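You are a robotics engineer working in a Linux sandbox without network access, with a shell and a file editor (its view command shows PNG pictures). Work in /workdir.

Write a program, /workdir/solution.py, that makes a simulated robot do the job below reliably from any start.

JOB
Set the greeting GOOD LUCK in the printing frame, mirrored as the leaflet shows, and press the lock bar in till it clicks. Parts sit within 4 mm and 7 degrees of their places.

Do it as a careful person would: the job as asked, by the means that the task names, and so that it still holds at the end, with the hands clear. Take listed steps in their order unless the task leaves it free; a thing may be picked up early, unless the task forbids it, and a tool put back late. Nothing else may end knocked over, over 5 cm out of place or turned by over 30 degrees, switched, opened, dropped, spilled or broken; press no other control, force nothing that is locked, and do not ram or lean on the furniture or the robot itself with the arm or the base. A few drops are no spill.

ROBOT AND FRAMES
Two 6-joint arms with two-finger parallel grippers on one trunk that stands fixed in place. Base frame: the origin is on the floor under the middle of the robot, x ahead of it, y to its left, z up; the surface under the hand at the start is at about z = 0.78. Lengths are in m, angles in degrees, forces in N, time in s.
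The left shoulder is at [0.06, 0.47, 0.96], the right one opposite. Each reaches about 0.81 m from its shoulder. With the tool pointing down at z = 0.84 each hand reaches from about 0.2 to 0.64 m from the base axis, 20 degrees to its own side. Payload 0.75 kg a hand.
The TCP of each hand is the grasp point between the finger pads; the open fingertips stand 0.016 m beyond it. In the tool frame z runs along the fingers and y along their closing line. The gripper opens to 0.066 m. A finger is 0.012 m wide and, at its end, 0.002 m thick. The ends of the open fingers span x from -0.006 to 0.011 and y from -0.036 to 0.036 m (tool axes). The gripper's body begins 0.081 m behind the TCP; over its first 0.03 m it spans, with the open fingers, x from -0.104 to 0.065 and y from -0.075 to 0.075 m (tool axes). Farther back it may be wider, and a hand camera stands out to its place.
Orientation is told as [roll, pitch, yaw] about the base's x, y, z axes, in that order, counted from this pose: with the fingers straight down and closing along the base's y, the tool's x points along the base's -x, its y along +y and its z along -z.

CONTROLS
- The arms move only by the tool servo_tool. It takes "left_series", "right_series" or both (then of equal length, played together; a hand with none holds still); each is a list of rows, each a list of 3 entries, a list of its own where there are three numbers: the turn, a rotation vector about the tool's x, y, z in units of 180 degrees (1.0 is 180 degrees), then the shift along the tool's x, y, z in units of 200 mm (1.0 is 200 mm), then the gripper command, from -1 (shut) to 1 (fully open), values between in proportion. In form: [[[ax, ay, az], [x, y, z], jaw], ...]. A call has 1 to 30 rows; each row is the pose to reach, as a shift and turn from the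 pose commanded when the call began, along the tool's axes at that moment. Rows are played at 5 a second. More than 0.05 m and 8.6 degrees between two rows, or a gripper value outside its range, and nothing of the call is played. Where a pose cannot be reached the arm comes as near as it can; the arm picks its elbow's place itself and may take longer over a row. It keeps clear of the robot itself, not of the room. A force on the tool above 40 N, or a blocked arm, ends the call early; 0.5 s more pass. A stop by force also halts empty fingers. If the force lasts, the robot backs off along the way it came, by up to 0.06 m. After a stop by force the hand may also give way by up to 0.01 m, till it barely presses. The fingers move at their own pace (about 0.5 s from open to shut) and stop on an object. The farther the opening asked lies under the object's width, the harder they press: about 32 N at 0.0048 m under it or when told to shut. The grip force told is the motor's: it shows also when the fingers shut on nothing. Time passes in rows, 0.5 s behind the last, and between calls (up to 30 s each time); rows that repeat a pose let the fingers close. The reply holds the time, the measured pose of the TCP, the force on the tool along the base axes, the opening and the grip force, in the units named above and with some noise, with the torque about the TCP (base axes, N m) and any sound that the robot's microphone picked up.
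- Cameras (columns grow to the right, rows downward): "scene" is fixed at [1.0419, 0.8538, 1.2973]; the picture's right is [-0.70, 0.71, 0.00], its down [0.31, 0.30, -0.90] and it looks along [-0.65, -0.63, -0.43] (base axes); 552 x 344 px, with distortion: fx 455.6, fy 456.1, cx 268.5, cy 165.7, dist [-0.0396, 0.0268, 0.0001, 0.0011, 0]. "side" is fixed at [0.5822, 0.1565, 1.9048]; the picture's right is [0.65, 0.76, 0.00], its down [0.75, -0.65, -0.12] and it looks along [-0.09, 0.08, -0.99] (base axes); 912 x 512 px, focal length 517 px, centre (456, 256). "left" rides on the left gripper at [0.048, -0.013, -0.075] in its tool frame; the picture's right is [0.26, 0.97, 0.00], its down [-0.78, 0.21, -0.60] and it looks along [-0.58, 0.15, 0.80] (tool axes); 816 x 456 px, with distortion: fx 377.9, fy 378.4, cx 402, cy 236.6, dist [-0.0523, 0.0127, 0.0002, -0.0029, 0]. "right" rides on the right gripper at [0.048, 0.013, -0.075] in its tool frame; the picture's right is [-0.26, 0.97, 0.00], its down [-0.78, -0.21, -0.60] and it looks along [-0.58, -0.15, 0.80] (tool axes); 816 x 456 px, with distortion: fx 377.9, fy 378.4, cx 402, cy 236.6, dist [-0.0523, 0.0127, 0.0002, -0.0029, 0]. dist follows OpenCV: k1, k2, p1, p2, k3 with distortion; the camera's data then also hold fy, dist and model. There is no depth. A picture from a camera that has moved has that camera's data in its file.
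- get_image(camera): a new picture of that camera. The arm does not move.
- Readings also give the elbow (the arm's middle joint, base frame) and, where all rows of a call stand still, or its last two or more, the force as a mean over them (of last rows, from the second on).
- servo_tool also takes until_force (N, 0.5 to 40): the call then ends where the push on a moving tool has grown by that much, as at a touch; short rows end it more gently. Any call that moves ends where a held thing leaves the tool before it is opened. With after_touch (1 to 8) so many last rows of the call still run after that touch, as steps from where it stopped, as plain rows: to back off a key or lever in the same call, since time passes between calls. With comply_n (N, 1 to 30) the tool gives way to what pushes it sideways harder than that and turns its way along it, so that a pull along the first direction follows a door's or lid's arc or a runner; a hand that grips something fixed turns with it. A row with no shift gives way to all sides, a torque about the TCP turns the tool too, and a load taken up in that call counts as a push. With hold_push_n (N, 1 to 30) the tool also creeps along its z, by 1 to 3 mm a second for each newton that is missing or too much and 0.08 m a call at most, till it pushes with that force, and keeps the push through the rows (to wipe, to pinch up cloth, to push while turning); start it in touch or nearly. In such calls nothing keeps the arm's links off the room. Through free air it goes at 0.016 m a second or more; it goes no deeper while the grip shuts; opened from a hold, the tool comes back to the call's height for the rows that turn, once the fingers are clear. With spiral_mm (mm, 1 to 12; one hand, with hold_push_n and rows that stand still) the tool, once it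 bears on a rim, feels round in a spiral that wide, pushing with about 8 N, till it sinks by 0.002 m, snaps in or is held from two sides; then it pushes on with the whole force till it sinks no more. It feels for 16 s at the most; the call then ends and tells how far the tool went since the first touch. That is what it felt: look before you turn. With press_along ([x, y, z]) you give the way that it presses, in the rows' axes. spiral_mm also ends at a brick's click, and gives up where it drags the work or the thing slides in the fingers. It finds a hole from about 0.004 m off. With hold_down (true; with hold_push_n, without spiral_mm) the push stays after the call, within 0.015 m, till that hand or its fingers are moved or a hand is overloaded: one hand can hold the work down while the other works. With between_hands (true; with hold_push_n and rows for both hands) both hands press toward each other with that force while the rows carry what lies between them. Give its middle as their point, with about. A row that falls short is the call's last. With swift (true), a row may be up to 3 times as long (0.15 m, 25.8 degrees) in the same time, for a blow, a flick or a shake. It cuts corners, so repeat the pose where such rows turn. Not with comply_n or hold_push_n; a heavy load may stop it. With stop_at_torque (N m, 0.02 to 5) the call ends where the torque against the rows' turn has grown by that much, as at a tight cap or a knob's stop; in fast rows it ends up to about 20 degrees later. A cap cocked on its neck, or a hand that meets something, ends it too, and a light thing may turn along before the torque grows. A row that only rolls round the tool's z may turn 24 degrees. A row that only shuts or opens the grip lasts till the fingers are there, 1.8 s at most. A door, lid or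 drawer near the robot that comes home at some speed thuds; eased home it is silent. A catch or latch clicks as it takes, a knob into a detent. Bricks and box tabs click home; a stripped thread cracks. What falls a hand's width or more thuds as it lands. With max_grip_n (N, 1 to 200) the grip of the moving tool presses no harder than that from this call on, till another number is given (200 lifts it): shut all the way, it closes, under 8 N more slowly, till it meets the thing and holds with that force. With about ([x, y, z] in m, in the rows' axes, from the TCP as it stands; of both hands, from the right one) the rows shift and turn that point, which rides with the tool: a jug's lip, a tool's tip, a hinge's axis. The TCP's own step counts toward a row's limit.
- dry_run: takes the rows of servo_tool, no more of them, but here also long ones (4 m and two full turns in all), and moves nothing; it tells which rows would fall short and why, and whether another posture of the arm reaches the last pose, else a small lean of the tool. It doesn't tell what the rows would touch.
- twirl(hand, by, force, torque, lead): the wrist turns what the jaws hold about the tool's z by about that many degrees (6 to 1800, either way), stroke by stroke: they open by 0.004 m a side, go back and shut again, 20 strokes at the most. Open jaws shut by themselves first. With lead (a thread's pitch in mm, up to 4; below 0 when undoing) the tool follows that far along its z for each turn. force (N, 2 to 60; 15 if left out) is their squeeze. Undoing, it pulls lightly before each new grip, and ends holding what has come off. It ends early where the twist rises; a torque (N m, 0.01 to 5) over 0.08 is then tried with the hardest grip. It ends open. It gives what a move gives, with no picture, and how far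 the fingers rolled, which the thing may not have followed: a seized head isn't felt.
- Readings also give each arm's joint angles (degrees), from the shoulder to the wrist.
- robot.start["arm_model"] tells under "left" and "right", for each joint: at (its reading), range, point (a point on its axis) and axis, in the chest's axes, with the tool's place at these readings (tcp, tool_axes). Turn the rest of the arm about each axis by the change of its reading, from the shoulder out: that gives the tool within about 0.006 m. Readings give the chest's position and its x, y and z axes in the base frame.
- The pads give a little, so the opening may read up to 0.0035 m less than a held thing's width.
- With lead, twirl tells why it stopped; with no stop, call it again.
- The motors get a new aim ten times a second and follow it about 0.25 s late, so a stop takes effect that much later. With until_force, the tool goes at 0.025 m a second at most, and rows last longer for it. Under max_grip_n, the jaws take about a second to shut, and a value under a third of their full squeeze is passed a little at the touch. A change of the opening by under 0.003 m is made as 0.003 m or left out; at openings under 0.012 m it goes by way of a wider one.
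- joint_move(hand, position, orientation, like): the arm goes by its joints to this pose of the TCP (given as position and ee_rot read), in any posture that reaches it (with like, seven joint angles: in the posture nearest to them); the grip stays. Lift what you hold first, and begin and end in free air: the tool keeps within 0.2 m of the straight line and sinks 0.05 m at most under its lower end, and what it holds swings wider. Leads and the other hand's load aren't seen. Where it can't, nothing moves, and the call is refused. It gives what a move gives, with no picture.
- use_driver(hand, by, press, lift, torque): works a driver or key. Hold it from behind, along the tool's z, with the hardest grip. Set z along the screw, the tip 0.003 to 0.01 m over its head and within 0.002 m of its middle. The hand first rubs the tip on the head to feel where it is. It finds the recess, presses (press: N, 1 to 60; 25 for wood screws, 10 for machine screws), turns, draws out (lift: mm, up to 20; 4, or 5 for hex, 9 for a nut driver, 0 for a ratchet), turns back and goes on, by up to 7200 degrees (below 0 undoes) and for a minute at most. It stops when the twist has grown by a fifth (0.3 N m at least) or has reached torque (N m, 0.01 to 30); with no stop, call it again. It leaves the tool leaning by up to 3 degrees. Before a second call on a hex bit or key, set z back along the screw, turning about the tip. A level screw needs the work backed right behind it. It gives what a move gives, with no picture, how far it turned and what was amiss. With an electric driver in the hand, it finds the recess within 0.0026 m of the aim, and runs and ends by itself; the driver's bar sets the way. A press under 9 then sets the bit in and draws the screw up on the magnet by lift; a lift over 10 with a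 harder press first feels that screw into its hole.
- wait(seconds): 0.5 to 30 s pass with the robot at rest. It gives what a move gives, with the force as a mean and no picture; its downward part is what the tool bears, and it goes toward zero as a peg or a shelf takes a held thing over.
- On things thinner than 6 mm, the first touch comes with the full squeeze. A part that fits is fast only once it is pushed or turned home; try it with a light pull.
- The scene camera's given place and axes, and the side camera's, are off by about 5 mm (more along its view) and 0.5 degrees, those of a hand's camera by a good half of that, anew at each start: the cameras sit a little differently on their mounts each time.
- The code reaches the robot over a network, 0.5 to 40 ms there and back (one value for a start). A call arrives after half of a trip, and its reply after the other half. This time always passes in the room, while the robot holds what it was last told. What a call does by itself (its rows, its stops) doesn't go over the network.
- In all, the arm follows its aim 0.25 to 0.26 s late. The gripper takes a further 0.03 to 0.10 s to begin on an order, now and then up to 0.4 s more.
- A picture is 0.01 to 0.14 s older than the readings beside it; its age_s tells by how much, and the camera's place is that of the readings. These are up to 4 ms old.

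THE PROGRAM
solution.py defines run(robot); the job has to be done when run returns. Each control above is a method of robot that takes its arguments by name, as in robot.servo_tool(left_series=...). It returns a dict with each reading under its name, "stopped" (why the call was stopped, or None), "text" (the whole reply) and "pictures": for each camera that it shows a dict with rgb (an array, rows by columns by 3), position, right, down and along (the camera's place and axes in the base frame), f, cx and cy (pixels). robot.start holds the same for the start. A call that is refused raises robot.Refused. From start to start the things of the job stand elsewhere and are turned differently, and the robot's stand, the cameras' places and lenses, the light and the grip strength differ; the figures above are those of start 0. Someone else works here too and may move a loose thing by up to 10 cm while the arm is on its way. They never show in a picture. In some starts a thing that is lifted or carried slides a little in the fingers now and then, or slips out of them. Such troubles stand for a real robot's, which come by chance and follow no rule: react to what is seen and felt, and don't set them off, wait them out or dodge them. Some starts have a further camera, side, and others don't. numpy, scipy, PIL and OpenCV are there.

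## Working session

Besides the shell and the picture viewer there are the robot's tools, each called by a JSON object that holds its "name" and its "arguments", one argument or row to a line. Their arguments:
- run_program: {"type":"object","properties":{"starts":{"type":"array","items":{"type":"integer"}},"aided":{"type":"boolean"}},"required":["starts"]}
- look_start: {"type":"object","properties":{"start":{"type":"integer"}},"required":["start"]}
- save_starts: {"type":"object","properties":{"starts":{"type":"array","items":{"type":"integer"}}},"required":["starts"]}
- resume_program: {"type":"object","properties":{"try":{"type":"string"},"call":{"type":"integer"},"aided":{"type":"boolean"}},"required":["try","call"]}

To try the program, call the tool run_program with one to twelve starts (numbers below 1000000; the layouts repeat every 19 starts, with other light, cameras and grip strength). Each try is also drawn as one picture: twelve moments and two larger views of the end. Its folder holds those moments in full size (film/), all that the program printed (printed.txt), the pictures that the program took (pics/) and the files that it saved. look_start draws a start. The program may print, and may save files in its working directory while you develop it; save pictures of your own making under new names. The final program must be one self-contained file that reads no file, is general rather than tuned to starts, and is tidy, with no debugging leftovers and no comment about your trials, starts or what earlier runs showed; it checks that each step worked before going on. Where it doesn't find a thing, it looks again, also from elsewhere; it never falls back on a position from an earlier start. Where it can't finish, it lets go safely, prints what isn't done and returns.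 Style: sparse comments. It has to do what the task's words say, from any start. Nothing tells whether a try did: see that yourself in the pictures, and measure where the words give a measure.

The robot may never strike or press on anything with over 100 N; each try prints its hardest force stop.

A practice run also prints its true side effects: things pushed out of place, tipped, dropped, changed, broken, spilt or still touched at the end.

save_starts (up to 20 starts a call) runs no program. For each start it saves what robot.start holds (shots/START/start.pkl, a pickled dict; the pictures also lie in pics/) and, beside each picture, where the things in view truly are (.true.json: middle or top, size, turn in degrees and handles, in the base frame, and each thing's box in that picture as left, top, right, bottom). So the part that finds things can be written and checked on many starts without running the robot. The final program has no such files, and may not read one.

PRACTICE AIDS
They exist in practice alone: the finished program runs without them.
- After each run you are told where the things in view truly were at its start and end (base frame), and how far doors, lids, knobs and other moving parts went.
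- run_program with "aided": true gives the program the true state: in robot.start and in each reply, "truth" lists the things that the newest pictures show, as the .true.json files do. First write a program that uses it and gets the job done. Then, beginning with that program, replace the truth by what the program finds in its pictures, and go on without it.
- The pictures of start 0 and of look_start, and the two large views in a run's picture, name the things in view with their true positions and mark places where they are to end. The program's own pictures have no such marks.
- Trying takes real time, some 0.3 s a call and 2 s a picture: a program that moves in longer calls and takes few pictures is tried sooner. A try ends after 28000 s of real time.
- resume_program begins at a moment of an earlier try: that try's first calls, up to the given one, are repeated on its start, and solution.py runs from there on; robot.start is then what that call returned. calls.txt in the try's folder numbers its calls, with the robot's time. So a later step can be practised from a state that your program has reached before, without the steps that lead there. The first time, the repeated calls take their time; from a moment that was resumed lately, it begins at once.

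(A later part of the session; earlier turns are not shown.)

View /workdir/pics/m.png

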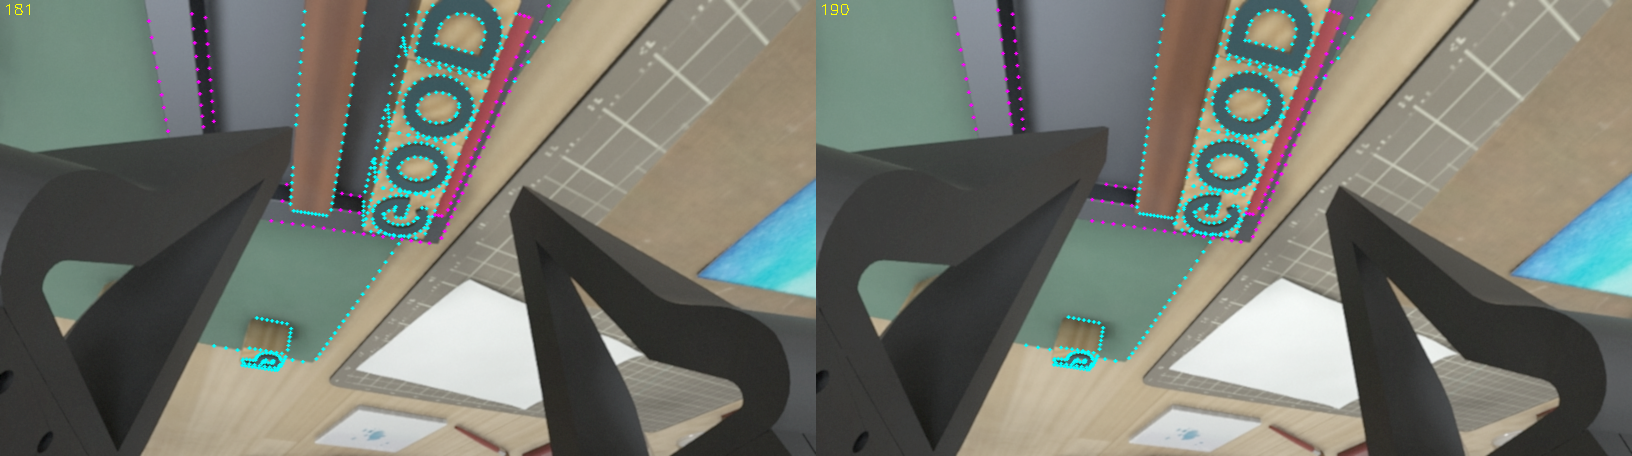

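```bash
cd /workdir; ls; wc -l src/*; cat build.sh; cat src/7_shop.py
```

```text
__pycache__
build.sh
dev
dump.py
dump2.py
pics
runs
shots
solution.py
src
start0
   131 src/1_geom.py
   195 src/2_shapes.py
   285 src/3_arm.py
   329 src/4_vision.py
   373 src/5_find.py
   127 src/6_plan.py
   254 src/7_shop.py
   454 src/8_job.py
  2148 total
#!/bin/bash
# usage: build.sh [final | extra files]
cd /workdir
cat src/[0-9]*.py > dev/sol.py
if [ "$1" = final ]; then cp dev/sol.py solution.py; else cat dev/sol.py "$@" dev/hook.py > solution.py; fi
python3 -m py_compile solution.py && wc -l solution.py


# ---------------------------------------------------------------- keeping track

TABLE = (pose(place=(TABLE_EDGE + 0.4, 0, TABLE_HEIGHT - 0.05)), np.array([0.4, 1, 0.05]))
STAND = [(pose(place=(-0.1, 0, 0.8)), np.array([0.3, 0.7, 0.048])),
         *((pose(place=(0.06, y, 0.9)), np.array([0.1, 0.1, 0.11])) for y in (-0.47, 0.47))]
SHIFTS = grid(*[np.arange(-3, 4) * MM] * 2, np.arange(-3, 4, 1.5) * MM, [0], [0], [0])
SLIDES = grid(*[np.arange(-7, 8) * MM] * 2, [0], [0], [0], np.arange(-6, 7) * DEG)
MOVES = grid(*[np.arange(-6, 7) * MM] * 2, [-MM, 0, MM], [0], [0], np.arange(-12, 13, 3) * DEG)
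SLIPS = grid(np.arange(-9, 10) * MM, [0], np.arange(-3, 8) * MM, [0], np.arange(-18, 19, 3) * DEG, [0])


def elsewhere(attempt):
    """A shift for the viewpoints of a search: none at first, then another one each time."""
    return 0.04 * bool(attempt) * about(Z, 2.4 * attempt)[:, 0]


class Workshop:
    """The arms, the things at rest, and the looks that keep their poses up to date."""

    def __init__(self, robot):
        self.robot = robot
        self.arms = [Arm(robot, name) for name in ('left', 'right')]
        self.bodies = []
        self.leaflet = (pose(place=(0.5, 0.45, 0.9)), np.array([0.22, 0.29, 0.15]))
        self.active = None
        self.failed = []
        self.hints = []
        self.next_call = 0

    def keep_in_touch(self):
        """Calls the robot now and then in long computations, so that the link doesn't fall silent."""
        if time.process_time() > self.next_call:
            self.robot.wait(seconds=0.5)
            self.next_call = time.process_time() + 10

    def find(self, name):
        return next((body for body in self.bodies if body.name == name), None)

    def boxes(self, *without):
        return [TABLE, *STAND, self.leaflet,
                *(box for body in self.bodies if body not in without for box in body.boxes())]

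    def contents(self):
        frame = self.find('frame')
        return [body for body in self.bodies if frame and body is not frame and body.name != 'board'
                and (np.abs(origin(inverse(frame.at) @ body.at)) < [*FRAME[:2] / 2 - 3 * MM, 0.06]).all()]

    def expect_at_rest(self, body, lenience=1):
        """Sets a body flat on the board, or between the frame's walls, if it nearly stands so."""
        frame, board = self.find('frame'), self.find('board')
        carrier = frame if body in self.contents() else None
        ground = frame.at if carrier else board.at @ pose(place=BOARD[2] / 2 * Z)
        local = inverse(ground) @ body.at
        up = np.round(local[2, :3]) @ axes(local).T
        level = pose(turn(cross(up, Z)) @ axes(local), origin(local))
        points = apply(level, body.hull)
        gap, shift = points[:, 2].min(), 0 * Z
        if carrier:
            shift = np.maximum(-POCKET / 2 - points.min(0), 0) + np.minimum(POCKET / 2 - points.max(0), 0)
        if body is board:
            body.expect(body.anchor, FIXED)
        elif abs(up[2] - 1) < 0.001 * lenience ** 2 and abs(gap) < 1.5 * MM * lenience:
            body.expect(ground @ shifted(level, np.r_[shift[:2], -gap]),
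                        SLIDING if body is frame else STANDING * (1 + bool(carrier)), carrier=carrier)
        else:
            body.expect(body.at, np.maximum(SEEN, SLIDING * (body is frame)), carrier=carrier)

    def level(self, views, body):
        """Sets a body flat unless the pictures speak against it."""
        share, at = support(views, body, self.bodies)[0], body.at
        self.expect_at_rest(body, 3)
        refine(views, [body], self.bodies, (4, 3, 2))
        if support(views, body, self.bodies)[0] < share - 0.1:
            body.at = at

    def park(self, arm):
        arm.drift = np.eye(4)
        arm.travel(pose(DOWN, (0.2, 0.4 * arm.side, 1.08)), self.boxes())

    def travel(self, arm, goal):
        if self.active not in (None, arm):
            self.park(self.active)
        self.active, arm.drift = arm, np.eye(4)
        self.failed.append(goal)
        arm.travel(goal, self.boxes())
        self.failed.pop()

    def photo(self, arm):
        return View(arm, self.robot.get_image(camera=arm.name)['pictures'][arm.name])

    def tour(self, stops):
        views = []
        for arm, spot, eye, roll in stops:
            hand, arm.jaw = arm.viewpoint(spot, eye, self.boxes(), roll), FULL_OPENING
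            if hand is not None and (self.active is not arm or arm.route(hand, self.boxes()) is not None):
                self.travel(arm, hand)
                views.append(self.photo(arm))
        return views

    def sweep(self, attempt):
        """Views of the whole board and of the table around it."""
        views, middle = [], self.find('board').centre + elsewhere(attempt)
        for arm in sorted(self.arms, key=lambda arm: arm is not self.active):
            spots = [middle + [x, y * arm.side, 0.01] for x, y in (
                (0.15, 0), (0.15, 0.12), (0.15, 0.24), (0.05, 0.26), (0.05, 0.13), (0.04, 0.01),
                (-0.08, 0.01), (-0.08, 0.13), (-0.08, 0.26))]
            views += self.tour((arm, spot, spot + [-0.03, 0, 0.24], roll) for spot, roll in
                               zip(spots, (150, 110, 150, 100, 140, 80, 20, -40, -100)))
        return views

    def survey(self, attempt):
        """Calibrates both arms and their cameras on the table, and finds the things."""
        for arm in self.arms:
            if arm.command is None:
                arm.jump(arm.q - np.array([0, 14, 0, 0, 0, 0]) * DEG)
        self.park(self.arms[1])
        views, aside = [], elsewhere(attempt)
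        stops = (((0.38, 0.15), (0.3, 0.22, 1.18), -120), ((0.4, 0), (0.36, 0.05, 1.16), -40),
                 ((0.38, -0.1), (0.22, 0.02, 1.16), 40), ((0.42, 0.12), (0.4, 0.1, 1.18), 140))
        for arm in self.arms:
            side = np.array([1, arm.side, 1])
            views += self.tour((arm, side * (*spot, TABLE_HEIGHT) + aside, side * eye + aside, roll)
                               for spot, eye, roll in stops)
            find_fingers(arm, [view for view in views if view.arm is arm])
        calibrate(views, match_features(views))
        board = find_board(views)
        if board is None:
            raise Trouble('the board is not to be seen')
        self.bodies = [board]
        self.note_leaflet(views)
        views += self.sweep(attempt)
        pairs = match_features(views)
        calibrate(views, pairs)
        self.keep_in_touch()
        board.anchor = shifted(board.at, (TABLE_HEIGHT + BOARD[2] / 2 - board.centre[2]) * Z)
        board.doubt[2] = 0.3 * MM
        refine(views, [board], [], (8, 5, 3, 2, 2), True, self.arms, pairs)
        board.expect(board.at, FIXED)
        self.note_leaflet(views)
        self.take_stock(views, board.centre + 0.02 * X, (0.4, 0.68))

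    def note_leaflet(self, views):
        """The hands keep off the leaflet or, if it doesn't show, off all the room beyond the board's end."""
        board = self.find('board')
        sheet = find_leaflet(views[:8], board) or find_leaflet(views, board)
        if sheet:
            self.leaflet = (sheet.boxes()[0][0], LEAFLET / 2 + 8 * MM)
        else:
            self.leaflet = (pose(about(Y, -LEAFLET_SLOPE), board.centre + [-0.005, 0.5, 0.13]),
                            np.array([0.18, 0.235, 0.05]))

    def track(self, views, bodies, solids, sought=None):
        """Fits the cameras to the bodies and these to the pictures; gives those that don't show."""
        frame = self.find('frame')
        group = [frame, *self.contents()] if frame in bodies else []
        bodies = list(dict.fromkeys(group + bodies))
        for body in bodies:
            self.expect_at_rest(body)
        for view in views:
            view.at = shifted(view.at, -best_step([view], bodies, solids, SHIFTS)[:3])
        refine(views, bodies, solids, (3, 2), cameras=True)
        if group:
            slide(views, [frame, *(body for body in group[1:] if body is not sought)], solids, SLIDES)
        wedged = sought in group and sought.name == 'spacer'
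        if sought not in (None, frame):
            sought.doubt = SOUGHT
            slide(views, [sought], solids, MOVES * [not wedged, 1, 1, 1, 1, 20 * MM / length(sought.half)])
        refine(views, bodies, solids, (3, 2), cameras=True)
        for body in bodies:
            if body in (*group, sought) and body.name != 'block':
                tilts = (0, -RIM_TILT, RIM_TILT) if wedged and body is sought else (0,)
                seek(views, body, [other for other in solids if other is not body], tilts)
        hits = {body: edge_hits(nearest_views(views, body.centre) or views, body, solids) for body in bodies}
        if group and len(hits[frame]) < 60:
            hits[frame] = np.concatenate([hits[body] for body in group])
        missing = [body for body in bodies if hits[body].sum() < max(0.55 * len(hits[body]), 8 * (body is sought))]
        for body in bodies:
            if body in missing or body.name == 'board':
                body.at = body.expected
        return missing

    def take_stock(self, views, middle, size):
        """Checks the things known in an area, forgets those that are gone and finds the others."""
        board, *inside = [body for body in self.bodies if body.name == 'board'
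                          or (np.abs(body.centre - middle)[:2] < np.array(size) / 2).all()]
        gone = self.track(views, [board, *inside], self.bodies) if inside else []
        self.bodies = [body for body in self.bodies if body not in inside or not (body in gone or body.name == 'block')]
        known = self.bodies + [arm.load for arm in self.arms if arm.load]
        wanted = [name for name in ('frame', 'spacer', 'lock') if name not in [body.name for body in known]]
        for body in find_things(views, middle, size, self.bodies, wanted, self.leaflet):
            self.bodies += [body] if body else []
            self.keep_in_touch()
        for body in [body for body in self.bodies if body not in known]:
            near = nearest_views(views, body.centre)
            share = polish(near, body, self.bodies)
            self.level(near, body)
            body.elastic = False
            afloat = apply(body.at, body.hull)[:, 2].min() > board.centre[2] + BOARD[2] and body not in self.contents()
            twins = [other for other in self.bodies if other.name == body.name != 'block']
            if body.name in LETTERS and (read_face(views, body, AXES, self.bodies) or (0,))[0] < 0.68:
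                body.forget_letter()
            elif len(twins) > max(1, ''.join(ROWS).count(body.name)):
                trust = [(twin.at[2, 2] > 0.7) + support(views, twin, self.bodies)[0] for twin in twins]
                twins[np.argmin(trust)].forget_letter()
            if body.name == 'block' and (share < 0.66 or afloat):
                self.bodies.remove(body)
                self.hints += [body.centre] * (len(views) > 5)

    def scan(self, middle, radius, yaw=0.0):
        """Looks at an area from four sides and from above, and takes stock of it."""
        middle = np.r_[middle[:2], TABLE_HEIGHT + 0.015]
        arm = min(self.arms, key=lambda arm: length(arm.shoulder - middle))
        ways = np.insert(about(Z, yaw + np.arange(4) * np.pi / 2)[:, :, 0], 2, 0.4 * Z, 0)
        top = middle + (0.09 + 1.2 * radius) * Z
        views = self.tour((arm, middle + way * [1, 1, 0] * radius / 4, top + 0.11 * way, None) for way in ways)
        if len(views) > 2:
            self.take_stock(views, middle, (2 * radius, 2 * radius))

    def look(self, arm, sought=None):
        """Corrects the poses of the hand, of the things near it and of what it holds.

        Tells whether the held thing, if any, is seen in the fingers.
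        """
        view, solids = self.photo(arm), list(self.bodies)
        if arm.load:
            arm.load.at = arm.hand() @ arm.held
            solids.append(arm.load)
        near = [body for body in self.bodies if length(body.centre - origin(arm.hand())) < 0.13 + length(body.half)]
        if sought in self.track([view], near, solids, sought):
            raise Trouble(f'the {sought.name} is not where it was', sought.centre)
        arm.drift = view.at @ inverse(arm.camera(view.q))
        if sought and sought.name != 'frame':
            self.level([view], sought)
            if sought.name in LETTERS and misread(view, sought, self.bodies):
                self.bodies.remove(sought)
                raise Trouble(f'the {sought.name} was misread', sought.centre)
        return not arm.load or self.check_hold(arm, view)

    def check_hold(self, arm, view):
        hand, load, fits = arm.hand(), arm.load, []
        firm = HELD * [1, 1, 1, 1, 0.08 if load.name == 'lock' else 1, 1]  # the rounded knob shows its roll poorly
        for doubt, handicap in ((firm, 0), (SLIPPED, 0.1)):
            load.expect(hand @ arm.held, doubt, axes(hand))
            if handicap:
                load.at = nudged(load.at, best_step([view], [load], self.bodies, SLIPS, axes(hand)))
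            refine([view], [load], self.bodies, (5, 3, 2, 2))
            fits.append((support([view], load, self.bodies)[0] - handicap, load.at))
        share, load.at = max(fits, key=lambda fit: fit[0])
        seen = share > (0.62 if load.name in LETTERS else 0.5)
        if seen:
            arm.held = inverse(hand) @ load.at
        return seen
```

```bash
cd /workdir; cat src/8_job.py
```

```text
# ---------------------------------------------------------------- the job

class Job(Workshop):
    """Moves the parts into the frame."""

    def __init__(self, robot):
        super().__init__(robot)
        self.unchecked = []
        self.searched = []
        self.sweeps = 0
        self.frame_home = self.frame_goal = None
        self.frame_limit = 4

    def stages(self, body, level):
        """Free poses on the board: none, upright ones, those on the side that it lies on, on any side.

        For an unread block, any side but the one that it lies on will do for upright.
        """
        def sides(faces):
            return sorted(transposed(faces), key=lambda side: -side[2] @ body.at[2, :3])

        if level == 0:
            return np.zeros((0, 4, 4))
        if body.name == 'block':
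            rests = sides(FACES)[level == 1:5]
        else:
            rests = [AXES, *sides(FACES[1:5 if body.name in LETTERS else 3])][:(1, 2, 5)[level - 1]]
        board, frame = self.find('board'), self.find('frame')
        things = self.boxes(body, board)[1 + len(STAND):] + (frame.boxes(self.frame_goal) if frame else [])
        return free_poses(body, board, things, np.array(rests))

    def costs(self, body, poses, holds, openings, ignored=()):
        hands = poses[:, None] @ holds
        costs = np.array([effort(arm, hands, openings, self.boxes(body, *ignored)) for arm in self.arms])
        costs += 100 * np.abs(origin(holds)[:, 1]) * (body.name == 'lock')
        for failed in self.failed:
            alike = (np.abs(hands[..., :3, 1] @ failed[:3, 1]) > 0.9) & (hands[..., :3, 2] @ failed[:3, 2] > 0.95)
            costs += 2 * (alike & (length(hands[..., :2, 3] - failed[:2, 3]) < 15 * MM))
        return costs

    def slot_costs(self, slot, frame_at, hands, openings):
        """Only near-upright grasps, with the camera high and the fingers off the neighbours, fit a slot."""
        lock, pitch = SLOTS[slot][0] == 'lock', np.arccos(np.clip(-hands[:, 2, 2], -1, 1))
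        poses = slot_poses(slot)[:, None] @ hands
        fits = np.tile((np.abs(hands[:, 0 if lock else 1, 1]) > 0.99) & (pitch < 31 * DEG) & (hands[:, 2, 0] > -0.2),
                       (len(poses), 1))
        if lock:
            row = (pose(place=SLOTS[slot - 1][1] * [0, 1, 1]), np.r_[POCKET[0], BLOCK_DEPTH, BLOCK_HEIGHT + RELIEF] / 2)
            points, radii = hand_balls(KNOB[0])
            fits[fits] = clearance(apply(poses[fits], points), radii, [row]) > 0.2 * MM
        way, grasp = np.nonzero(fits)
        poses = shifted(frame_at[..., None, :, :] @ poses[fits], 5 * MM * Z)
        costs = np.full((2, *frame_at.shape[:-2], *fits.shape), np.inf)
        costs[..., way, grasp] = [effort(arm, poses, openings[grasp], self.boxes(*self.bodies))
                                  + (pitch[grasp] / (30 * DEG)) ** 2 for arm in self.arms]
        return costs

    def plan(self, body, hands, openings, slot=None):
        """The next move on the way to the slot or, with no slot, to stand upright on the board."""
        frame, best = self.find('frame'), (np.inf,)
        goals = self.stages(body, 1) if slot is None else frame.at @ slot_poses(slot)
        costs = self.costs(body, body.at[None], hands, openings)
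        if np.isinf(costs).all() or not len(goals):
            return None
        costs = np.concatenate([costs, self.costs(body, goals, hands, openings) if slot is None
                                else self.slot_costs(slot, frame.at, hands, openings)], 1)
        for level in (0, 2, 3) if slot is None else range(4):
            self.keep_in_touch()
            stages = self.stages(body, level)
            detours = (length(origin(stages) - body.centre) + length(origin(stages) - frame.centre))[:, None] / 2
            stage_costs = self.costs(body, stages, hands, openings) + detours
            found = first_move(np.concatenate([costs, stage_costs], 1), len(goals))
            if found[0] < best[0]:
                best = (*found, np.concatenate([body.at[None], goals, stages]))
            if best[0] < (level + 2) * MOVE_COST + 1:
                break
        if len(best) == 1:
            return None
        _, arm, grasp, end, poses = best
        return self.arms[arm], hands[grasp], openings[grasp], poses[end], slot is not None and end <= len(goals)

    def grasp(self, arm, body, hold, opening):
        """Closes the fingers on a body, and gives its pose in the hand."""
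        arm.jaw = FULL_OPENING
        self.travel(arm, above(body.at @ hold, HOVER))
        self.look(arm, body)
        goal = body.at @ hold
        self.failed.append(goal)
        if arm.room(goal[None], opening - 2 * MM, self.boxes(body))[0] < 0:
            raise Trouble(f'the {body.name} is not free for that grasp', body.centre)
        arm.jaw = opening
        arm.settle(above(goal, 18 * MM), 1.6 * MM)
        arm.settle(goal, tries=2)
        arm.grip(0)
        offset = origin(inverse(arm.hand()) @ goal)
        if not 0.38 * opening < arm.opening < opening - 3.5 * MM or length(offset) > 5 * MM:
            raise Trouble(f'the grasp of the {body.name} failed', body.centre)
        self.failed.pop()
        return shifted(inverse(hold), offset * [1, 0, 1])

    def let_go(self, arm, goal, play=JAW_PLAY):
        body, arm.load = arm.load, None
        body.expect(goal, LOOSE)
        self.bodies.append(body)
        arm.release(play)

    def put(self, arm, goal):
        body, hand = arm.load, goal @ inverse(arm.held)
        self.travel(arm, shifted(hand, HOVER * Z))
        sure = self.look(arm)
        low = apply(goal, body.hull)[:, 2].min() - apply(hand, arm.cargo())[:, 2].min()
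        hand = shifted(hand, (max(low, -MM) + (0.7 if sure else 4) * MM) * Z)
        arm.line(shifted(hand, 8 * MM * Z))
        if arm.hand()[2, 3] > hand[2, 3] + 14 * MM:
            self.bodies.append(Body('block', pose(place=origin(goal))))
            raise Trouble(f'something stands where the {body.name} was to go', origin(goal))
        arm.settle(hand, 2 * MM, 2)
        self.let_go(arm, shifted(goal, (origin(arm.hand() @ arm.held) - origin(goal)) * [1, 1, 0]))
        if body.name == 'block':
            self.inspect(body)
        else:
            self.look(arm, body)

    def inspect(self, block):
        side = max(axes(block.at).T, key=lambda axis: abs(axis[0]))
        self.scan(block.centre, 40 * MM, np.arctan(side[1] / side[0]))

    def slot_error(self, body, slot):
        errors = step_between(slot_poses(slot), inverse(self.find('frame').at) @ body.at)
        return np.abs(errors[length(errors[:, 3:]).argmin()])

    def seated(self):
        """The parts that stand in the frame in the right order, near enough to be pushed home."""
        result = []
        for slot, (name, _) in enumerate(SLOTS):
            limit = np.r_[np.array([12, 18, 2.5] if name == 'spacer' else [7, 9, 2.5]) * MM, 6 * DEG, 6 * DEG, 15 * DEG]
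            fitting = [body for body in self.contents()
                       if body.name == name and (self.slot_error(body, slot) < limit).all()]
            if not fitting or (name == 'lock' and not any(arm.heard_click for arm in self.arms)):
                break
            result.append(fitting[0])
        return result

    def entry(self, slot):
        """Where in the frame a part can come down clear of its neighbours."""
        frame, (name, home) = self.find('frame'), SLOTS[slot]
        half, place = SHAPES[name].half, home[:2].copy()
        for body, (_, other) in zip(self.seated(), SLOTS):
            points = apply(inverse(frame.at) @ body.at, body.hull)
            k = int(abs(other[1] - home[1]) > 5 * MM)
            points = points[np.abs(points[:, 1 - k] - home[1 - k]) < half[1 - k] + 10 * MM]
            place[k] = np.min(points[:, k] - half[k], initial=place[k])
        return place - np.array([2.5, 10.5 if name == 'spacer' else 2.5]) * MM

    def note_push(self, slot, lag):
        """The parts before a slot can't lag behind their places by more than its part does."""
        frame = self.find('frame')
        for body, (_, home) in zip(self.seated(), SLOTS[:slot]):
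            k = int(abs(home[1] - SLOTS[slot][1][1]) > 5 * MM)
            body.at = shifted(body.at, max((home - lag - origin(inverse(frame.at) @ body.at))[k], 0) * frame.at[:3, k])

    def insert(self, arm, slot, goal):
        """Lowers the load beside its neighbours and pushes it against them; a bar enters one end first."""
        body, frame, (name, home) = arm.load, self.find('frame'), SLOTS[slot]
        turned, bar = axes(inverse(frame.at) @ goal), name in ('spacer', 'lock')

        def hand(u, v, height, dip=0.0):
            return frame.at @ pose(about(Y, dip) @ turned, (u, v, home[2] + height)) @ inverse(arm.held)

        high, rim = BLOCK_HEIGHT + RELIEF + 4 * MM, POCKET[2] + 3 * MM
        self.travel(arm, hand(*self.entry(slot), high + 9 * MM))
        for _ in range(3):
            if not self.look(arm, frame) or arm.leeway(arm.joints(hand(*home[:2], 0))) < -3 * DEG:
                raise Trouble(f'the {name} has slipped in the fingers', frame.centre)
            (u, v), (end_u, end_v) = self.entry(slot), home[:2] + PUSH
            arm.settle(hand(u, v, high), MM)
            if name == 'spacer':
                end_v, depth = v, 1.5 * MM
            elif name == 'lock':
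                arm.line(hand(u, v, rim))
                v, depth = end_v, 2 * MM
                arm.line(hand(u, v, rim), pace=3 * MM)
            else:
                solid = [box for other in (frame, *self.contents()) for box in other.boxes()]
                depths = np.arange(1, 7.6, 0.5) * MM
                gaps = arm.room(np.array([hand(*home[:2], depth) for depth in depths]), arm.opening + 5 * MM, solid)
                depth = depths[np.argmax(gaps > min(3 * MM, gaps.max() - 0.2 * MM))]
            if bar:
                arm.line(hand(u, v, rim + 3 * MM, DIP), hand(u, v, POCKET[2], DIP), pace=4 * MM)
                arm.line(hand(end_u + 0.8 * MM, v, POCKET[2], DIP), hand(end_u + 0.8 * MM, v, 5.5 * MM),
                         hand(end_u, v, depth), pace=3 * MM)
            elif u - body.half[0] < 2 * MM - POCKET[0] / 2:
                arm.line(hand(u, v, rim))
                arm.line(hand(end_u, v, rim), hand(end_u, v, depth), pace=3 * MM)
            else:
                arm.line(hand(u, v, depth), pace=5 * MM)
            if not self.look(arm):
                raise Trouble(f'the {name} has slipped in the fingers', frame.centre)
            sole = apply(inverse(frame.at) @ body.at, body.hull * [1, 1, 0] - home[2] * Z)
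            if sole[:, 2].max() < POCKET[2] - 1.5 * MM:
                break
            arm.rise(high)
        else:
            raise Trouble(f'the {name} does not enter the frame', frame.centre)
        if name == 'lock':
            self.press(arm)
        elif not bar:
            arm.line(hand(*home[:2] + PUSH, depth + max(depth - sole[:, 2].mean(), 0)), pace=3 * MM)
        place = np.minimum(origin(inverse(frame.at) @ arm.hand() @ arm.held), home)
        self.note_push(slot, home - place)
        self.let_go(arm, frame.at @ pose(turned, np.r_[place[:2], home[2]]), 3 * MM)
        self.look(arm, body)
        if name == 'lock' and not arm.heard_click:
            raise Trouble('the lock has not clicked', frame.centre)

    def press(self, arm):
        """Bears down on the lock, harder and harder, till it clicks."""
        up, q = self.find('frame').at[:3, 2], arm.q
        for force in range(10, 50, 4):
            arm.push(q, -force * up)
            if arm.heard_click or arm.reply[arm.name + '_force'] @ up > 34.5:
                break
        arm.push(arm.q, 0 * up)

    def close_up(self, spacer):
        """Straddles the first row and the spacer, and draws them together."""
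        frame, span = self.find('frame'), BLOCK_DEPTH + SPACER[1]
        angles = grid((6, 3, 0), np.arange(-30, 31, 7.5), (0, 180)) * DEG
        turns = about(X, angles[:, 0]) @ about(Y, angles[:, 1]) @ about(Z, angles[:, 2]) @ DOWN
        height = POCKET[2] + 2.2 * MM + 5 * MM * np.abs(np.sin(angles[:, 1])) - span / 2 * np.sin(angles[:, 0])
        hands = frame.at @ pose(turns, (POCKET[1] - span) / 2 * Y + height[:, None] * Z)
        boxes = self.boxes(frame, *self.contents())
        costs = np.array([effort(arm, hands, FULL_OPENING, boxes) + (arm is not self.active) - 10 * angles[:, 0]
                          + 0.2 * np.abs(arm.joints(hands)[:, 5] - arm.q[5]) for arm in self.arms])
        which, best = np.unravel_index(costs.argmin(), costs.shape)
        if np.isinf(costs.min()):
            raise Trouble('the spacer is out of reach')
        arm, local = self.arms[which], inverse(frame.at) @ hands[best]
        arm.jaw = FULL_OPENING
        self.travel(arm, shifted(hands[best], HOVER * Z))
        self.look(arm, spacer)
        edge = apply(inverse(frame.at) @ spacer.at, spacer.hull)[:, 1].min()
        aside = min(edge - 3 * MM + FULL_OPENING / 2 - local[1, 3], 0) * Y
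        arm.settle(frame.at @ shifted(local, 18 * MM * Z + aside))
        arm.settle(frame.at @ shifted(local, aside), MM, 2)
        arm.grip(span + 12 * MM)
        arm.settle(frame.at @ shifted(local, 0.5 * MM * Y), MM, 2)
        arm.grip(span - 0.5 * MM)
        arm.release(6 * MM)
        self.note_push(SPACER_SLOT, 0 * Z)
        spacer.at = min(frame.at @ slot_poses(SPACER_SLOT), key=lambda at: -at[:3, 0] @ spacer.at[:3, 0])
        self.look(arm, spacer)

    def in_the_way(self, body):
        """The loose parts that keep the fingers from a body."""
        kept = [body, *self.seated()]
        apart = {other: length(other.centre - body.centre) for other in self.bodies
                 if other.name in MOVABLE and other not in kept}
        near = sorted((other for other in apart if apart[other] < 0.1), key=apart.get)
        for count in range(len(near) + 1):
            if np.isfinite(self.costs(body, body.at[None], *grasps(body), near[:count])).any():
                return near[:count][::-1]
        return []

    def move(self, candidates, slot=None):
        """Moves one of the candidates on or, if none can be grasped, a part that is in the way."""
        def bodies():
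            yield from candidates
            yield from self.in_the_way(candidates[0])

        for choice in (grasps, makeshift_grasps):
            for body in bodies():
                planned = self.plan(body, *choice(body), slot if body in candidates else None)
                if planned:
                    arm, hold, opening, goal, arrives = planned
                    arm.held, arm.load = self.grasp(arm, body, hold, opening), body
                    self.bodies.remove(body)
                    arm.rise(HOVER)
                    return self.insert(arm, slot, goal) if arrives else self.put(arm, goal)
        raise Trouble(f'there is no way to move the {candidates[0].name}', candidates[0].centre)

    def frame_costs(self, poses, first_slot):
        """How hard the frame is to fill at these poses; infinite where it would tip or is out of reach."""
        spots = apply(inverse(self.find('board').at) @ poses, np.array([0 * Z, SLOTS[-1][1]]))
        inside = ((BOARD[:2] / 2 - np.abs(spots[..., :2])).min(-1) - [13 * MM, 7 * MM]).min(-1)
        costs = np.where(inside > 0, 6 * np.exp(-np.abs(inside) / (6 * MM)), np.inf)
        for slot in (0, 3, 4, 5, 8, 9):
            some = np.isfinite(costs)
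            if slot >= first_slot and some.any():
                holds = grasps(Body(SLOTS[slot][0], np.eye(4)))
                costs[some] += self.slot_costs(slot, poses[some], *holds).min((0, 2, 3))
        return costs

    def shift_frame(self, first_slot):
        """Draws the frame a little way to where it stands firm and within reach."""
        frame, board, contents = self.find('frame'), self.find('board'), self.contents()
        steps = grid(*[np.arange(-44, 45, 5.5) * MM] * 2, np.arange(-24, 25, 12) * DEG)
        steps = steps[length(steps[:, :2]) < 45 * MM]
        floor = board.centre[2] + BOARD[2] / 2 + FRAME[2] - POCKET[2]
        poses = pose(about(Z, heading(self.frame_home) + steps[:, 2]),
                     np.c_[origin(self.frame_home)[:2] + steps[:, :2], np.full(len(steps), floor)])
        halfway = nudged(frame.at, step_between(frame.at, poses) / 2)
        swept = np.hstack([apply(halfway, frame.hull), apply(poses, frame.hull)])
        others = [body for body in self.bodies if body not in (frame, board, *contents)]
        loose = np.array([body.name in MOVABLE for body in others])
        gaps = np.array([clearance(swept, 0, body.boxes()) for body in others]).reshape(-1, len(poses))
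        touched = gaps < np.where(loose, 10 * MM, 3 * MM)[:, None]
        tolls = np.where(loose, MOVE_COST, 1000) @ touched
        costs = self.frame_costs(poses, first_slot) + tolls + 20 * length(steps * [1, 1, 0.06])
        if costs.min() > min(1000, self.frame_costs(frame.at[None], first_slot)[0] - 1):
            if np.isfinite(self.frame_limit):
                self.frame_limit = np.inf
                return None
            raise Trouble('there is no good place for the frame', frame.centre)
        goal = self.frame_goal = poses[costs.argmin()]
        if tolls[costs.argmin()]:
            return self.move([body for body, hit in zip(others, touched[:, costs.argmin()]) if hit])
        holds, openings = grasps(frame)
        costs = (self.costs(frame, frame.at[None], holds, openings)
                 + self.costs(frame, goal[None], holds, openings, contents))[:, 0]
        which, best = np.unravel_index(costs.argmin(), costs.shape)
        if np.isinf(costs.min()):
            raise Trouble('the frame cannot be grasped', frame.centre)
        arm, self.frame_goal, self.frame_limit = self.arms[which], None, np.inf
        held = self.grasp(arm, frame, holds[best], openings[best])
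        arm.line(shifted(goal, 1.5 * MM * Z) @ inverse(held), pace=4 * MM)
        arm.settle(goal @ inverse(held), tries=2)
        for body in (*contents, frame):
            body.at = goal @ inverse(frame.at) @ body.at
        arm.release(JAW_PLAY)
        self.look(arm, frame)

    def search(self, name):
        """Looks for a part among the unread blocks, which it brings into view, or all over the table."""
        def unread(place, reach):
            return min((body for body in self.bodies if body.name == 'block' and length(body.centre - place) < reach
                        and sum(length(body.centre - spot) < 15 * MM for spot in self.searched) <= self.sweeps),
                       key=lambda body: length((body.centre - place) * [1, 0.4, 1]), default=None)

        board = self.find('board')
        block = unread(board.centre, 1) if name in LETTERS else None
        if block:
            self.inspect(block)
            again = unread(block.centre, 15 * MM)
            self.searched.append(block.centre)
            if again:
                self.move([again])
                self.searched.pop()
        elif self.hints and name in LETTERS:
            self.scan(self.hints.pop(0), 40 * MM)
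        elif self.sweeps < 4:
            self.sweeps += 1
            self.take_stock(self.sweep(self.sweeps), board.centre + 0.02 * X, (0.5, 0.8))
        else:
            raise Trouble(f'the {name} is not to be seen')

    def step(self):
        """Does the next thing that is to be done."""
        frame, seated = self.find('frame'), self.seated()
        if frame is None:
            return self.search('frame')
        if self.frame_home is None or length(frame.centre - origin(self.frame_home)) > 0.06:
            self.frame_home = frame.at
        slot = len(seated)
        name = SLOTS[slot][0]
        strays = [body for body in self.contents() if body not in seated]
        parts = [body for body in strays or self.bodies if body.name == name and body not in seated]
        if strays and parts != strays:
            self.move(sorted(strays, key=lambda body: -body.centre[2]))
            self.scan(frame.centre, 0.07)
        elif self.frame_costs(frame.at[None], slot)[0] >= self.frame_limit:
            self.shift_frame(slot)
        elif slot == SPACER_SLOT + 1 and self.slot_error(seated[-1], SPACER_SLOT)[[1, 5]] @ [1, 0.045] > 3.5 * MM:
            self.close_up(seated[-1])
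        elif parts:
            self.move(sorted(parts, key=lambda body: -body.at[2, 2]), slot)
        else:
            self.search(name)

    def free_hand(self):
        """Brings the working hand up into free air, and finds out whether it still holds its load."""
        arm = self.active
        if arm.load and arm.opening < 6 * MM:
            arm.load = None
        if not arm.load and arm.jaw < FULL_OPENING:
            arm.grip(min(max(arm.jaw, arm.opening + 5 * MM), FULL_OPENING))
        arm.rise(np.clip(TABLE_HEIGHT + 0.09 - arm.hand()[2, 3], 0, 0.07))
        arm.jump(arm.q)

    def set_aside(self, arm):
        body, hold = arm.load, inverse(arm.held)[None]
        body.at = arm.hand() @ arm.held
        poses = self.stages(body, 3)
        costs = self.costs(body, poses, hold, arm.opening + JAW_PLAY)[self.arms.index(arm), :, 0]
        if not np.isfinite(costs).any():
            raise Trouble(f'there is no place for the {body.name}')
        self.put(arm, poses[(costs + 3 * length(origin(poses) - body.centre)).argmin()])

    def set_down(self, arm):
        arm.rise(TABLE_HEIGHT + BOARD[2] + 2 * MM - apply(arm.hand(), arm.cargo())[:, 2].min())
        self.let_go(arm, arm.hand() @ arm.held)

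    def recover(self):
        if self.active:
            self.free_hand()
            if self.active.load:
                self.set_aside(self.active)
        while self.unchecked and self.bodies:
            board = self.find('board')
            reach = BOARD / 2 - [30 * MM, 10 * MM, 0]
            self.scan(np.clip(self.unchecked.pop(), board.centre - reach, board.centre + reach + 0.06 * X), 0.12)

    def work(self):
        """Goes on step by step; whatever goes wrong, the hand is freed and the place is looked at anew."""
        troubles, upset = 0, False
        for _ in range(80):
            try:
                if upset:
                    self.recover()
                    upset = False
                if len(self.bodies) < 2:
                    self.survey(troubles)
                if len(self.seated()) == len(SLOTS) or troubles > 14:
                    break
                self.step()
            except Exception as error:
                print(f'Trouble: {error}')
                troubles, upset = troubles + 1, True
                if getattr(error, 'place', None) is not None:
                    self.unchecked.append(error.place)
                if troubles > 17:
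                    break

    def finish(self):
        """Puts down what is still held, clears the hands away and tells what is not done."""
        for rid in (self.set_aside, self.set_aside, self.set_down) if self.active else ():
            try:
                self.free_hand()
                if self.active.load:
                    rid(self.active)
                self.park(self.active)
                break
            except Exception as error:
                print(f'Trouble: {error}')
        left = [name for name, _ in SLOTS[len(self.seated()):]]
        print(f"Not set in the frame: {', '.join(left)}." if left else 'GOOD LUCK is set and the lock has clicked.')


def run(robot):
    job = Job(robot)
    job.work()
    job.finish()
```

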